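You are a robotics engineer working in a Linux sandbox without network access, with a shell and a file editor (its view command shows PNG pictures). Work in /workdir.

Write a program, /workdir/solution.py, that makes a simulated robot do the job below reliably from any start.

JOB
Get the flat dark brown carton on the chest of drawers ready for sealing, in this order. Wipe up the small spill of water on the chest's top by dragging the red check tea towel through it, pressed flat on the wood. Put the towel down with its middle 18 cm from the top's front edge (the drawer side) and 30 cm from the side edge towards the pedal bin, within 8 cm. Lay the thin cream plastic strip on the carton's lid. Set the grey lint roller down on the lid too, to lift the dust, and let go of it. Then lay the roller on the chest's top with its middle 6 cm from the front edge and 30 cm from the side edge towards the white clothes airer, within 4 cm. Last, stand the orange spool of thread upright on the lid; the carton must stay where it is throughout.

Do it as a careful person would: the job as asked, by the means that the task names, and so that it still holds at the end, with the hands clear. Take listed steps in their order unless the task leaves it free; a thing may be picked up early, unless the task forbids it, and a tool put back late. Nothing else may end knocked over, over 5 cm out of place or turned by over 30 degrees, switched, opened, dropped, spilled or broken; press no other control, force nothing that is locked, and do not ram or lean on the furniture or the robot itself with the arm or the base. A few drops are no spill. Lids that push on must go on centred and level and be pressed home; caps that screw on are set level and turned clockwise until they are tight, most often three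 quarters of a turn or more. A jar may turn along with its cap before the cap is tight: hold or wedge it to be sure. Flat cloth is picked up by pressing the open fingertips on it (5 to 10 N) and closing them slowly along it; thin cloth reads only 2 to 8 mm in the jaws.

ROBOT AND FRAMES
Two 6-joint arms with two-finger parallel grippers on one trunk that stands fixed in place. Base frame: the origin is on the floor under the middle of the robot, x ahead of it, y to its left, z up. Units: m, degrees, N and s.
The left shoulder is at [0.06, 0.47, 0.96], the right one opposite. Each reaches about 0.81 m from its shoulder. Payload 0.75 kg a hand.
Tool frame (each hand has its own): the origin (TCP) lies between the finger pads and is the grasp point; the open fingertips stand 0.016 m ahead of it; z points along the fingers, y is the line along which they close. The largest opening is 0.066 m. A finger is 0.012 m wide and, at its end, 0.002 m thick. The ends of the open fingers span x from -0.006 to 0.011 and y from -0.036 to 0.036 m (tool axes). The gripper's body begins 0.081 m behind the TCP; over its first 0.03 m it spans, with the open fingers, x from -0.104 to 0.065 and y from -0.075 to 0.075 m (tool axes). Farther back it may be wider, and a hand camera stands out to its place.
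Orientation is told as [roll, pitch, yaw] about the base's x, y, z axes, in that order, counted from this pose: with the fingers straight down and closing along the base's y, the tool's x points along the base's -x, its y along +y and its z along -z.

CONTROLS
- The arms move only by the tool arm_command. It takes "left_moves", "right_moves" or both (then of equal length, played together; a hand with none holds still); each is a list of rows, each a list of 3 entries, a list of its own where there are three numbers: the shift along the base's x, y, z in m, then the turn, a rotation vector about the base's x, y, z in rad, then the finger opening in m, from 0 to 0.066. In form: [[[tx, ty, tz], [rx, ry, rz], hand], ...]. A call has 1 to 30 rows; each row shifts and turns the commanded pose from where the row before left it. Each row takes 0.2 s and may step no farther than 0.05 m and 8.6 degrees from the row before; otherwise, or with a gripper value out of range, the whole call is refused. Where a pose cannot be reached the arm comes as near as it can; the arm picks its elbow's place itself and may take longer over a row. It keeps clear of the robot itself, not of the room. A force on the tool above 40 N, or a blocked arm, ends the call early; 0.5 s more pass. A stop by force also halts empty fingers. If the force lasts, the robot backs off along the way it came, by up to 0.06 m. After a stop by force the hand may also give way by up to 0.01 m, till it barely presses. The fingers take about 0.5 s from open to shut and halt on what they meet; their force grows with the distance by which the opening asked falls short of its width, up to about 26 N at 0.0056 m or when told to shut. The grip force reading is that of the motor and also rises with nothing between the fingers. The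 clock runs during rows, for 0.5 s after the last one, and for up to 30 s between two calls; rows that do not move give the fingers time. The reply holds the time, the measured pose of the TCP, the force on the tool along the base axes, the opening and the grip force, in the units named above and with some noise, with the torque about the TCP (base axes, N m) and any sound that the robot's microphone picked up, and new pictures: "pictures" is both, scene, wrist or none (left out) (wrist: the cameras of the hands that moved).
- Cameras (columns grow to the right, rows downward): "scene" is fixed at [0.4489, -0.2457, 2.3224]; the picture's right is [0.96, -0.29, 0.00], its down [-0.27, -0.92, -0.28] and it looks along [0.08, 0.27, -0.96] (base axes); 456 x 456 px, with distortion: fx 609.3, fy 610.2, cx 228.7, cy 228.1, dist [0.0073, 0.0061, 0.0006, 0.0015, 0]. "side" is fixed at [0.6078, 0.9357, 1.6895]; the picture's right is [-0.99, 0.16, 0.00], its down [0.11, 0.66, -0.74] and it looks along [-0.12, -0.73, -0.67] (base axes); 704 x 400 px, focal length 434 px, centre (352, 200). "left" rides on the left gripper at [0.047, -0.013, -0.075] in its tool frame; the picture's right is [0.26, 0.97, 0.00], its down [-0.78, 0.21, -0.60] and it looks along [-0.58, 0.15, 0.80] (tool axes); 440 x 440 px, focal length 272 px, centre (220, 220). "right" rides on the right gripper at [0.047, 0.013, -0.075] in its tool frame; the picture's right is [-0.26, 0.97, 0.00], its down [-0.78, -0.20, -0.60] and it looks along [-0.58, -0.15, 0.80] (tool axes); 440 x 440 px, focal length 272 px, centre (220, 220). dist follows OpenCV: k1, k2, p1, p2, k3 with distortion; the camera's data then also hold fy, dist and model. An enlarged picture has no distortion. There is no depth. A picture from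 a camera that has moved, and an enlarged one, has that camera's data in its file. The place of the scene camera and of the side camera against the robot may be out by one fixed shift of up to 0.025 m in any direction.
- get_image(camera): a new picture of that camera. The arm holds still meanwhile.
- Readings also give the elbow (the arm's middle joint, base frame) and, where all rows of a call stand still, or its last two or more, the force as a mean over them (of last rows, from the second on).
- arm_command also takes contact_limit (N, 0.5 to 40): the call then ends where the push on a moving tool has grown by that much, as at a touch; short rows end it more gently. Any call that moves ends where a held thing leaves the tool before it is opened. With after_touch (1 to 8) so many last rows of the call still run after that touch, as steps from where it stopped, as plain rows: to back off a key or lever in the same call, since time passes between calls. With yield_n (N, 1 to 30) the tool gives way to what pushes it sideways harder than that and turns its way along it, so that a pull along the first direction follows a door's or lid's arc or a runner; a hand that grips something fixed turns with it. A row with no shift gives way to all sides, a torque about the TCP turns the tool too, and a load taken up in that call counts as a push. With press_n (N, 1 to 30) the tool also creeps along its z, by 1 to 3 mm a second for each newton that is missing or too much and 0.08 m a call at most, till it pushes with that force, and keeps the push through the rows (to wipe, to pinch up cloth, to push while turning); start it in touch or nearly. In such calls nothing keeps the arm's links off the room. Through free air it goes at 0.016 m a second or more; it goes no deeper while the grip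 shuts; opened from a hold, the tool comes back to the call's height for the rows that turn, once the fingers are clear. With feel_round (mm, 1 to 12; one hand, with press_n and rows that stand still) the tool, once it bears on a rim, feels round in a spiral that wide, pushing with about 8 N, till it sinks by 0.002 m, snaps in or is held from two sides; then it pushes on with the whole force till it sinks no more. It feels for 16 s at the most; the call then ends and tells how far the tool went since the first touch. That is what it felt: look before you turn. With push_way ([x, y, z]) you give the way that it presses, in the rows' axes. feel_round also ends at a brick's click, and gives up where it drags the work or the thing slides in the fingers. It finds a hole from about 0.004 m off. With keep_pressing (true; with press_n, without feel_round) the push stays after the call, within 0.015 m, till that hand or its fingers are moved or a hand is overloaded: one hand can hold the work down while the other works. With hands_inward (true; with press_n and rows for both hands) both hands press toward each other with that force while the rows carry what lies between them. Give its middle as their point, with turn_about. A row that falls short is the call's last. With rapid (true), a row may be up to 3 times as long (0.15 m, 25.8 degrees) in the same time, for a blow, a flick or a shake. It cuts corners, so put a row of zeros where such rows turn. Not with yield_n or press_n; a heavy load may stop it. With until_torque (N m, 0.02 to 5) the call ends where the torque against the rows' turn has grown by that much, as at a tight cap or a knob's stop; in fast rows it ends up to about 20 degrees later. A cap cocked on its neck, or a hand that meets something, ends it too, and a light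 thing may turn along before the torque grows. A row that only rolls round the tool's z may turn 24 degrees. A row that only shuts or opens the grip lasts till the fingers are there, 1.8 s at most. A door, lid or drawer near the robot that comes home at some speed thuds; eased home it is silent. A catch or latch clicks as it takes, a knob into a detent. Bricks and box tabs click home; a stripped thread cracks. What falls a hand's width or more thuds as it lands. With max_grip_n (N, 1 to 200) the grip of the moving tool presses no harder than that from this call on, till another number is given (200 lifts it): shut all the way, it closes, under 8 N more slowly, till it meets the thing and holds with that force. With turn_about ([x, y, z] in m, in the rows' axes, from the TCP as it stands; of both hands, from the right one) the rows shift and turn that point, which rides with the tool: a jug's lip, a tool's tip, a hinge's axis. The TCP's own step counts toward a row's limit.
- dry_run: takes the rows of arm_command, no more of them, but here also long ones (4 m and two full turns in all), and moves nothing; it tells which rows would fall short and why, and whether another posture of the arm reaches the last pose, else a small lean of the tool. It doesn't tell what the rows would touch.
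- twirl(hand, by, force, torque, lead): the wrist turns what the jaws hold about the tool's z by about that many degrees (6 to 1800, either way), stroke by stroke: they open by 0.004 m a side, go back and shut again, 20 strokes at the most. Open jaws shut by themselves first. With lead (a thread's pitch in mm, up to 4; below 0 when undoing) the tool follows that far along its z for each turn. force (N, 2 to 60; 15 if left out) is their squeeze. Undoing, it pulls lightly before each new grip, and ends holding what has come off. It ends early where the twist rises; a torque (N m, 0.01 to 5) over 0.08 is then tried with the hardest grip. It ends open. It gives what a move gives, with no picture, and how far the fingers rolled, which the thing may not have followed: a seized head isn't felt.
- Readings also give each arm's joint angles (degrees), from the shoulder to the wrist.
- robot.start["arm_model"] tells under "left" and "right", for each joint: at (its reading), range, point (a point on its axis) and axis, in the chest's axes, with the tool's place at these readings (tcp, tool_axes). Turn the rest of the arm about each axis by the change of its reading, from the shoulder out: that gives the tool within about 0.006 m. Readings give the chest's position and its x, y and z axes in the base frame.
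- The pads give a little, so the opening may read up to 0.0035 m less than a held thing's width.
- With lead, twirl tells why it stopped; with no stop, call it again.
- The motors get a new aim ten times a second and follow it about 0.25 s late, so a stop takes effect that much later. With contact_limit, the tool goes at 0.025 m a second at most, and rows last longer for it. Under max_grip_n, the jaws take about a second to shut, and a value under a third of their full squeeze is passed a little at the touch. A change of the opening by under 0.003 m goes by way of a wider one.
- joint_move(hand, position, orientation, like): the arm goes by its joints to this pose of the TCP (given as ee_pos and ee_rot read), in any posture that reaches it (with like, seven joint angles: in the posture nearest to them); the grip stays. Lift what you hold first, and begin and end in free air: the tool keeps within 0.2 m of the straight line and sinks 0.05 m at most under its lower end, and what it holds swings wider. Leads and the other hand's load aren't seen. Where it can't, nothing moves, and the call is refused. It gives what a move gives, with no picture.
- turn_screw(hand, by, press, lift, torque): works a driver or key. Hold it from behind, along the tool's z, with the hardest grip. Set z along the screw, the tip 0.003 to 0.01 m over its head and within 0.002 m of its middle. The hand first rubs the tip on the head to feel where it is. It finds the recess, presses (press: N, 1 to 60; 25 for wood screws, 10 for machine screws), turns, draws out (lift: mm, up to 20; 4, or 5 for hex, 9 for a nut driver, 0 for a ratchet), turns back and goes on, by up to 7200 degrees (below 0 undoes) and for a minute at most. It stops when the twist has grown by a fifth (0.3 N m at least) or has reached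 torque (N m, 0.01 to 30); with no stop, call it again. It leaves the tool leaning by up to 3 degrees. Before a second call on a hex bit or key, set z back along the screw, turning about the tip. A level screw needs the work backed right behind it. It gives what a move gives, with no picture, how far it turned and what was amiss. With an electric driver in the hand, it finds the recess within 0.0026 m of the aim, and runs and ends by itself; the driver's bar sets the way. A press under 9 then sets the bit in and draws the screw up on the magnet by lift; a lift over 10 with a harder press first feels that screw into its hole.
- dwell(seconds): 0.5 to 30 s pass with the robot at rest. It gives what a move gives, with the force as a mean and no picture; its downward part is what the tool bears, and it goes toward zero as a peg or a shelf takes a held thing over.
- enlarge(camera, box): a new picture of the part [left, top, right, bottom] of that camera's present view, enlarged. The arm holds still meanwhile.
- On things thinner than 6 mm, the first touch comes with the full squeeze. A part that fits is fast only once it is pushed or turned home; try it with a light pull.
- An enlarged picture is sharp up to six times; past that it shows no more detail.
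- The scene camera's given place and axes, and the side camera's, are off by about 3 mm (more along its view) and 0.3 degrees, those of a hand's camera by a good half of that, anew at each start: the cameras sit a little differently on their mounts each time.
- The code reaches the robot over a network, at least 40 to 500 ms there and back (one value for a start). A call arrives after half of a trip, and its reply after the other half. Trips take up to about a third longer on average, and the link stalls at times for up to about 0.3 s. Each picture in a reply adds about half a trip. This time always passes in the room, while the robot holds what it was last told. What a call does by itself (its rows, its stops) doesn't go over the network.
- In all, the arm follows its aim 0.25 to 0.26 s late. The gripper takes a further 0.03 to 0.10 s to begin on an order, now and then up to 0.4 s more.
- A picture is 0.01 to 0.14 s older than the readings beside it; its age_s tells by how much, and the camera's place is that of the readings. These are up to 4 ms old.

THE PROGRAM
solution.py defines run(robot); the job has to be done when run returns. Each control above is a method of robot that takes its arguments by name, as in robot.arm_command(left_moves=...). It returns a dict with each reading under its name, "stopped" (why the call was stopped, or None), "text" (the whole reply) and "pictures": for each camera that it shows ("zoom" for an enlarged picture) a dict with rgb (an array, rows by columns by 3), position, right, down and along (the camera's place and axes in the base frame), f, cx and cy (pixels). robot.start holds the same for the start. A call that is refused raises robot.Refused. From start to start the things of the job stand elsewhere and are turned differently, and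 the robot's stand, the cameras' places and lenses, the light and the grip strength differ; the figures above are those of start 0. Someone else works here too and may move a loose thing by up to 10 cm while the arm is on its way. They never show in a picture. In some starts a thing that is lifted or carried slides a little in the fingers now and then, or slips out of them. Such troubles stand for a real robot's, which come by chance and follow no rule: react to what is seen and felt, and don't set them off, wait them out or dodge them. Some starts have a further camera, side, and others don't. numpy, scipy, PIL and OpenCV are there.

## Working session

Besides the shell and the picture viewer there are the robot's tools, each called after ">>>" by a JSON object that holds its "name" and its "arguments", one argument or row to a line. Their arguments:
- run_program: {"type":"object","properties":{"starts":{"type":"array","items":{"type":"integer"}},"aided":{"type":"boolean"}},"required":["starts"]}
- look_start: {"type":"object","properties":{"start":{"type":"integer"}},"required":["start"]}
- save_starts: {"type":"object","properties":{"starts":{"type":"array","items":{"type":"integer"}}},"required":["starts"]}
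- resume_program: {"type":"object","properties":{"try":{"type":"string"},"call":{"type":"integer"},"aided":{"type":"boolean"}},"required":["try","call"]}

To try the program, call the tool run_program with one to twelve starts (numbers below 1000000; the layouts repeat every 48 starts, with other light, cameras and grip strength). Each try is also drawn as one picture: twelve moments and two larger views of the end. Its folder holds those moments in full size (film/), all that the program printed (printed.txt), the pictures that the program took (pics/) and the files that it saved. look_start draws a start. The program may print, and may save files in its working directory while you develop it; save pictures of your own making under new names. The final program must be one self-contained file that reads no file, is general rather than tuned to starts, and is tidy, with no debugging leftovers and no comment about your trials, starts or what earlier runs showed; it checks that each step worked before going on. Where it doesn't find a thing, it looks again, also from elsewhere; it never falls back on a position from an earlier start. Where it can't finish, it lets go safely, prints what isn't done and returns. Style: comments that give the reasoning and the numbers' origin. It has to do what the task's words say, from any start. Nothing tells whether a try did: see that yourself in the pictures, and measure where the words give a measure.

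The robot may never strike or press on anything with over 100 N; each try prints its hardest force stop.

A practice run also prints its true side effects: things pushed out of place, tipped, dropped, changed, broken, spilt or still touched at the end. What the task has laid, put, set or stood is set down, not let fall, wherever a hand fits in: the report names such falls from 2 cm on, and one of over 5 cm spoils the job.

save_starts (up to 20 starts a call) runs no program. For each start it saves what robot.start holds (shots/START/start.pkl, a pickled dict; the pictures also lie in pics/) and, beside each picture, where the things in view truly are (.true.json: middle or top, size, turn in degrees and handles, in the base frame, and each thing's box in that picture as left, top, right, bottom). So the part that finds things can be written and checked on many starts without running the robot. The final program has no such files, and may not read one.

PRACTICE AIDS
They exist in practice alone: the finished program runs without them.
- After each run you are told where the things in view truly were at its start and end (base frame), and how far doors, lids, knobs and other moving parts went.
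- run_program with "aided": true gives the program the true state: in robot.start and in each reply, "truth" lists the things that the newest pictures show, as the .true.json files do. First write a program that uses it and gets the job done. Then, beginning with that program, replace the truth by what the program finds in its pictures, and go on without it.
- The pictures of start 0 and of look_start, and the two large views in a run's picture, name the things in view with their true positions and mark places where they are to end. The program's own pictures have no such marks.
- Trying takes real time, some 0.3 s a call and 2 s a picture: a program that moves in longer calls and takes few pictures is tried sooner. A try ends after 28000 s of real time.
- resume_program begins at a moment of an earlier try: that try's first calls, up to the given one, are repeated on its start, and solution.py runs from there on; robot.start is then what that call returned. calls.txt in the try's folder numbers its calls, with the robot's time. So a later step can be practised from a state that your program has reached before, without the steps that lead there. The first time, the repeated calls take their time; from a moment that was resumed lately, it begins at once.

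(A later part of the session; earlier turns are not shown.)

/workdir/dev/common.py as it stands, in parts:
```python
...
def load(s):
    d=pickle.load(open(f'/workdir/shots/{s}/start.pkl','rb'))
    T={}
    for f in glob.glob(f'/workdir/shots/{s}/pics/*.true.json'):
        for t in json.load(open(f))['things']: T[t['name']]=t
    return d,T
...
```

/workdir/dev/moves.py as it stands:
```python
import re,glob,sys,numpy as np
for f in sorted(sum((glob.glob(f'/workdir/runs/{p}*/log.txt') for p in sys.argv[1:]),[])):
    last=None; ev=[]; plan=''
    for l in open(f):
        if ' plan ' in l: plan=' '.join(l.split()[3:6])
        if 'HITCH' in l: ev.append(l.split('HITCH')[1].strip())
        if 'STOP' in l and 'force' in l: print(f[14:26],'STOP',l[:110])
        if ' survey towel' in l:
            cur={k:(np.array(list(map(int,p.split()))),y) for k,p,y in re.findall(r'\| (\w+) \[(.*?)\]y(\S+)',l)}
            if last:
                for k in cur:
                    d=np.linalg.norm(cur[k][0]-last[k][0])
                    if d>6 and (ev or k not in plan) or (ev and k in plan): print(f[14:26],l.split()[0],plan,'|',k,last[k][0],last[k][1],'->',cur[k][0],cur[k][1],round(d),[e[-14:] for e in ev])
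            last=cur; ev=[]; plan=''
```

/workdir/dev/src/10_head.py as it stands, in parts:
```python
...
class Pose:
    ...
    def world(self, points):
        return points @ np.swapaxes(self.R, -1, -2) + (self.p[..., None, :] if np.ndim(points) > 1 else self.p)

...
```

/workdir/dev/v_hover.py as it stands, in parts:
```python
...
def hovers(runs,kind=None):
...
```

>>> {"name": "run_program", "arguments": {
  "starts": [102,107,113,110,117,127,131,106,121,104,108,122],
  "aided": true
}}

```text
start 102: the program ran to its end; ended at 329 s after 204 calls; force stops 0; side effects: none; picture: runs/029_start102/film.png
truly, at the start (base frame, m): red check tea towel middle [0.732, 0.252, 0.951]; chest of drawers top top [0.673, 0.15, 0.95], turned -90.0 degrees; plastic strip middle [0.475, -0.09, 0.956], turned 90.0 degrees; brown carton middle [0.7, -0.11, 0.987], turned 180.0 degrees; lint roller middle [0.486, 0.364, 0.976], turned 101.0 degrees; thread spool middle [0.49, -0.22, 0.971], turned 90.0 degrees
truly, at the end (base frame, m): red check tea towel middle [0.66, 0.248, 0.955]; chest of drawers top top [0.673, 0.15, 0.95], turned -90.0 degrees; plastic strip middle [0.743, -0.088, 1.031], turned 45.0 degrees; brown carton middle [0.7, -0.11, 0.987], turned 180.0 degrees; lint roller middle [0.495, 0.061, 0.976], turned -109.0 degrees; thread spool middle [0.561, -0.126, 1.046], turned 120.0 degrees
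truly, parts that move: top chest drawer slides from 0 (shut) to 343 (open) mm: 0 at the start, 0 to 0 on the way, 0 at the end; second chest drawer slides from 0 (shut) to 343 (open) mm: 0 at the start, 0 to 0 on the way, 0 at the end
All done.

start 107: the program ran to its end; ended at 287 s after 169 calls; force stops 0; side effects: none; picture: runs/029_start107/film.png
truly, at the start (base frame, m): red check tea towel middle [0.682, 0.152, 0.951]; chest of drawers top top [0.623, 0.05, 0.95], turned -90.0 degrees; plastic strip middle [0.42, -0.09, 0.956], turned -79.0 degrees; brown carton middle [0.649, -0.223, 0.987], turned 176.0 degrees; lint roller middle [0.447, 0.23, 0.976], turned -94.0 degrees; thread spool middle [0.426, -0.331, 0.971], turned 37.0 degrees
truly, at the end (base frame, m): red check tea towel middle [0.599, 0.13, 0.955]; chest of drawers top top [0.623, 0.05, 0.95], turned -90.0 degrees; plastic strip middle [0.605, -0.22, 1.031], turned -109.0 degrees; brown carton middle [0.649, -0.223, 0.987], turned 176.0 degrees; lint roller middle [0.457, -0.039, 0.976], turned -110.0 degrees; thread spool middle [0.532, -0.242, 1.046], turned 48.0 degrees
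truly, parts that move: top chest drawer slides from 0 (shut) to 343 (open) mm: 0 at the start, 0 to 0 on the way, 0 at the end; second chest drawer slides from 0 (shut) to 343 (open) mm: 0 at the start, 0 to 0 on the way, 0 at the end
All done.

start 113: the program ran to its end; ended at 581 s after 274 calls; force stops 0; side effects: none; picture: runs/029_start113/film.png
truly, at the start (base frame, m): red check tea towel middle [0.682, 0.252, 0.951]; chest of drawers top top [0.623, 0.15, 0.95], turned -90.0 degrees; plastic strip middle [0.439, -0.06, 0.956], turned -93.0 degrees; brown carton middle [0.65, -0.11, 0.987], turned 180.0 degrees; lint roller middle [0.45, 0.382, 0.976], turned 112.0 degrees; thread spool middle [0.439, -0.195, 0.971], turned -79.0 degrees
truly, at the end (base frame, m): red check tea towel middle [0.635, 0.267, 0.951]; chest of drawers top top [0.623, 0.15, 0.95], turned -90.0 degrees; plastic strip middle [0.556, -0.139, 1.031], turned -150.0 degrees; brown carton middle [0.658, -0.106, 0.987], turned 180.0 degrees; lint roller middle [0.446, 0.053, 0.976], turned -109.0 degrees; thread spool middle [0.52, -0.079, 1.046], turned -53.0 degrees
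truly, parts that move: top chest drawer slides from 0 (shut) to 343 (open) mm: 0 at the start, 0 to 0 on the way, 0 at the end; second chest drawer slides from 0 (shut) to 343 (open) mm: 0 at the start, 0 to 0 on the way, 0 at the end
Looking again: the strip is not where it was.
All done.

start 110: the program ran to its end; ended at 334 s after 174 calls; force stops 0; side effects: none; picture: runs/029_start110/film.png
truly, at the start (base frame, m): red check tea towel middle [0.682, 0.252, 0.951]; chest of drawers top top [0.623, 0.15, 0.95], turned -90.0 degrees; plastic strip middle [0.409, -0.045, 0.956], turned 91.0 degrees; brown carton middle [0.65, -0.11, 0.987], turned 180.0 degrees; lint roller middle [0.472, 0.374, 0.976], turned 86.0 degrees; thread spool middle [0.43, -0.209, 0.971], turned -124.0 degrees; top chest drawer middle [0.556, 0.15, 0.81], slid to 0.0 (shut 0.0, open 0.343)
truly, at the end (base frame, m): red check tea towel middle [0.631, 0.259, 0.952]; chest of drawers top top [0.623, 0.15, 0.95], turned -90.0 degrees; plastic strip middle [0.609, -0.096, 1.031], turned 134.0 degrees; brown carton middle [0.65, -0.11, 0.987], turned 180.0 degrees; lint roller middle [0.444, 0.046, 0.976], turned 79.0 degrees; thread spool middle [0.525, -0.138, 1.046], turned -108.0 degrees
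truly, parts that move: top chest drawer slides from 0 (shut) to 343 (open) mm: 0 at the start, 0 to 0 on the way, 0 at the end; second chest drawer slides from 0 (shut) to 343 (open) mm: 0 at the start, 0 to 0 on the way, 0 at the end
All done.

start 117: the program ran to its end; ended at 292 s after 172 calls; force stops 0; side effects: none; picture: runs/029_start117/film.png
truly, at the start (base frame, m): red check tea towel middle [0.682, 0.252, 0.951]; chest of drawers top top [0.623, 0.15, 0.95], turned -90.0 degrees; plastic strip middle [0.425, -0.09, 0.956], turned 90.0 degrees; brown carton middle [0.65, -0.11, 0.987], turned 180.0 degrees; lint roller middle [0.464, 0.47, 0.976], turned 99.0 degrees; thread spool middle [0.413, -0.212, 0.971], turned 148.0 degrees
truly, at the end (base frame, m): red check tea towel middle [0.63, 0.258, 0.951]; chest of drawers top top [0.623, 0.15, 0.95], turned -90.0 degrees; plastic strip middle [0.622, -0.108, 1.031], turned 61.0 degrees; brown carton middle [0.65, -0.11, 0.987], turned 180.0 degrees; lint roller middle [0.453, 0.046, 0.976], turned 81.0 degrees; thread spool middle [0.534, -0.148, 1.046], turned 115.0 degrees
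truly, parts that move: top chest drawer slides from 0 (shut) to 343 (open) mm: 0 at the start, 0 to 0 on the way, 0 at the end; second chest drawer slides from 0 (shut) to 343 (open) mm: 0 at the start, 0 to 0 on the way, 0 at the end
All done.

start 127: the program ran to its end; ended at 328 s after 202 calls; force stops 0; side effects: none; picture: runs/029_start127/film.png
truly, at the start (base frame, m): red check tea towel middle [0.682, 0.252, 0.951]; chest of drawers top top [0.623, 0.15, 0.95], turned -90.0 degrees; plastic strip middle [0.431, -0.108, 0.956], turned 77.0 degrees; brown carton middle [0.65, -0.11, 0.987], turned 180.0 degrees; lint roller middle [0.432, 0.353, 0.976], turned -81.0 degrees; thread spool middle [0.44, -0.22, 0.971], turned 90.0 degrees; top chest drawer middle [0.556, 0.15, 0.81], slid to 0.0 (shut 0.0, open 0.343)
truly, at the end (base frame, m): red check tea towel middle [0.625, 0.258, 0.954]; chest of drawers top top [0.623, 0.15, 0.95], turned -90.0 degrees; plastic strip middle [0.676, -0.127, 1.031], turned 44.0 degrees; brown carton middle [0.65, -0.11, 0.987], turned -180.0 degrees; lint roller middle [0.45, 0.047, 0.976], turned 82.0 degrees; thread spool middle [0.529, -0.138, 1.046], turned 90.0 degrees
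truly, parts that move: top chest drawer slides from 0 (shut) to 343 (open) mm: 0 at the start, 0 to 0 on the way, 0 at the end; second chest drawer slides from 0 (shut) to 343 (open) mm: 0 at the start, 0 to 0 on the way, 0 at the end
All done.

start 131: the program ran to its end; ended at 408 s after 229 calls; force stops 0; side effects: none; picture: runs/029_start131/film.png
truly, at the start (base frame, m): red check tea towel middle [0.682, 0.302, 0.951]; chest of drawers top top [0.623, 0.2, 0.95], turned -90.0 degrees; plastic strip middle [0.423, 0.002, 0.956], turned 96.0 degrees; brown carton middle [0.649, -0.09, 0.987], turned -179.0 degrees; lint roller middle [0.459, 0.459, 0.976], turned -91.0 degrees; thread spool middle [0.417, -0.152, 0.971], turned 36.0 degrees; top chest drawer middle [0.556, 0.2, 0.81], slid to 0.0 (shut 0.0, open 0.343)
truly, at the end (base frame, m): red check tea towel middle [0.638, 0.304, 0.951]; chest of drawers top top [0.623, 0.2, 0.95], turned -90.0 degrees; plastic strip middle [0.657, -0.126, 1.031], turned -150.0 degrees; brown carton middle [0.649, -0.09, 0.987], turned -179.0 degrees; lint roller middle [0.478, 0.104, 0.976], turned -130.0 degrees; thread spool middle [0.531, -0.124, 1.046], turned 55.0 degrees
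truly, parts that move: top chest drawer slides from 0 (shut) to 343 (open) mm: 0 at the start, 0 to 0 on the way, 0 at the end; second chest drawer slides from 0 (shut) to 343 (open) mm: 0 at the start, 0 to 0 on the way, 0 at the end
All done.

start 106: the program ran to its end; ended at 336 s after 182 calls; force stops 0; side effects: none; picture: runs/029_start106/film.png
truly, at the start (base frame, m): red check tea towel middle [0.682, 0.452, 0.951]; chest of drawers top top [0.623, 0.35, 0.95], turned -90.0 degrees; plastic strip middle [0.417, 0.139, 0.956], turned 94.0 degrees; brown carton middle [0.65, 0.09, 0.987], turned 180.0 degrees; lint roller middle [0.433, 0.652, 0.976], turned 89.0 degrees; thread spool middle [0.428, -0.009, 0.971], turned -57.0 degrees; top chest drawer middle [0.556, 0.35, 0.81], slid to 0.0 (shut 0.0, open 0.343)
truly, at the end (base frame, m): red check tea towel middle [0.597, 0.441, 0.955]; chest of drawers top top [0.623, 0.35, 0.95], turned -90.0 degrees; plastic strip middle [0.567, 0.062, 1.031], turned 166.0 degrees; brown carton middle [0.65, 0.09, 0.987], turned -180.0 degrees; lint roller middle [0.456, 0.247, 0.976], turned -10.0 degrees; thread spool middle [0.533, 0.133, 1.046], turned -71.0 degrees
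truly, parts that move: top chest drawer slides from 0 (shut) to 343 (open) mm: 0 at the start, 0 to 0 on the way, 0 at the end; second chest drawer slides from 0 (shut) to 343 (open) mm: 0 at the start, 0 to 0 on the way, 0 at the end
All done.

start 121: the program ran to its end; ended at 501 s after 227 calls; force stops 0; side effects: none; picture: runs/029_start121/film.png
truly, at the start (base frame, m): red check tea towel middle [0.682, 0.152, 0.951]; chest of drawers top top [0.623, 0.05, 0.95], turned -90.0 degrees; plastic strip middle [0.425, -0.19, 0.956], turned 90.0 degrees; brown carton middle [0.65, -0.246, 0.987], turned 167.0 degrees; lint roller middle [0.461, 0.276, 0.976], turned 105.0 degrees; thread spool middle [0.412, -0.331, 0.971], turned 108.0 degrees; top chest drawer middle [0.556, 0.05, 0.81], slid to 0.0 (shut 0.0, open 0.343)
truly, at the end (base frame, m): red check tea towel middle [0.611, 0.148, 0.955]; chest of drawers top top [0.623, 0.05, 0.95], turned -90.0 degrees; plastic strip middle [0.635, -0.242, 1.031], turned 47.0 degrees; brown carton middle [0.65, -0.246, 0.987], turned 167.0 degrees; lint roller middle [0.454, -0.057, 0.976], turned 80.0 degrees; thread spool middle [0.524, -0.246, 1.046], turned 111.0 degrees
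truly, parts that move: top chest drawer slides from 0 (shut) to 343 (open) mm: 0 at the start, 0 to 0 on the way, 0 at the end; second chest drawer slides from 0 (shut) to 343 (open) mm: 0 at the start, 0 to 0 on the way, 0 at the end
Looking again: the strip is not where it was.
All done.

start 104: the program ran to its end; ended at 439 s after 259 calls; force stops 0; side effects: none; picture: runs/029_start104/film.png
truly, at the start (base frame, m): red check tea towel middle [0.632, 0.202, 0.951]; chest of drawers top top [0.573, 0.1, 0.95], turned -90.0 degrees; plastic strip middle [0.388, -0.095, 0.956], turned -86.0 degrees; brown carton middle [0.6, -0.16, 0.987], turned 180.0 degrees; lint roller middle [0.427, 0.386, 0.976], turned -89.0 degrees; thread spool middle [0.367, -0.269, 0.971], turned -154.0 degrees; top chest drawer middle [0.506, 0.1, 0.81], slid to 0.0 (shut 0.0, open 0.343)
truly, at the end (base frame, m): red check tea towel middle [0.561, 0.201, 0.955]; chest of drawers top top [0.573, 0.1, 0.95], turned -90.0 degrees; plastic strip middle [0.607, -0.193, 1.031], turned 29.0 degrees; brown carton middle [0.6, -0.16, 0.987], turned -180.0 degrees; lint roller middle [0.402, -0.005, 0.976], turned 60.0 degrees; thread spool middle [0.481, -0.188, 1.046], turned -154.0 degrees
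truly, parts that move: top chest drawer slides from 0 (shut) to 343 (open) mm: 0 at the start, 0 to 0 on the way, 0 at the end; second chest drawer slides from 0 (shut) to 343 (open) mm: 0 at the start, 0 to 0 on the way, 0 at the end
All done.

start 108: the program ran to its end; ended at 284 s after 130 calls; force stops 1, the hardest at 40 N; side effects: dowel was dropped, not set down; plastic strip was let fall 7 cm into its place; picture: runs/029_start108/film.png
truly, at the start (base frame, m): red check tea towel middle [0.632, 0.252, 0.951]; chest of drawers top top [0.573, 0.15, 0.95], turned -90.0 degrees; plastic strip middle [0.373, -0.061, 0.956], turned 95.0 degrees; brown carton middle [0.582, -0.144, 0.987], turned 0.0 degrees; lint roller middle [0.42, 0.375, 0.976], turned 96.0 degrees; thread spool middle [0.363, -0.211, 0.971], turned -49.0 degrees; top chest drawer middle [0.506, 0.15, 0.81], slid to 0.0 (shut 0.0, open 0.343)
truly, at the end (base frame, m): red check tea towel middle [0.555, 0.24, 0.953]; chest of drawers top top [0.573, 0.15, 0.95], turned -90.0 degrees; plastic strip middle [0.384, -0.033, 0.956], turned 97.0 degrees; brown carton middle [0.582, -0.144, 0.987], turned 0.0 degrees; lint roller middle [0.42, 0.375, 0.976], turned 96.0 degrees; thread spool middle [0.363, -0.211, 0.971], turned -49.0 degrees
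truly, parts that move: top chest drawer slides from 0 (shut) to 343 (open) mm: 0 at the start, 0 to 0 on the way, 0 at the end; second chest drawer slides from 0 (shut) to 343 (open) mm: 0 at the start, 0 to 0 on the way, 0 at the end
Looking again: the strip is not in the hand.
Stopped: no hand can take the strip from where it is to its place. Not done: lay the strip on the lid; set the roller on the lid; lay the roller in its place; stand the spool on the lid.

start 122: the program ran to its end; ended at 352 s after 220 calls; force stops 0; side effects: none; picture: runs/029_start122/film.png
truly, at the start (base frame, m): red check tea towel middle [0.632, 0.202, 0.951]; chest of drawers top top [0.573, 0.1, 0.95], turned -90.0 degrees; plastic strip middle [0.363, -0.099, 0.956], turned 92.0 degrees; brown carton middle [0.6, -0.16, 0.987], turned 180.0 degrees; lint roller middle [0.4, 0.35, 0.976], turned 90.0 degrees; thread spool middle [0.451, -0.289, 0.971], turned -98.0 degrees; top chest drawer middle [0.506, 0.1, 0.81], slid to 0.0 (shut 0.0, open 0.343)
truly, at the end (base frame, m): red check tea towel middle [0.557, 0.196, 0.955]; chest of drawers top top [0.573, 0.1, 0.95], turned -90.0 degrees; plastic strip middle [0.593, -0.178, 1.031], turned 45.0 degrees; brown carton middle [0.6, -0.16, 0.987], turned -180.0 degrees; lint roller middle [0.392, -0.003, 0.976], turned 68.0 degrees; thread spool middle [0.476, -0.206, 1.046], turned -152.0 degrees
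truly, parts that move: top chest drawer slides from 0 (shut) to 343 (open) mm: 0 at the start, 0 to 0 on the way, 0 at the end; second chest drawer slides from 0 (shut) to 343 (open) mm: 0 at the start, 0 to 0 on the way, 0 at the end
All done.
```

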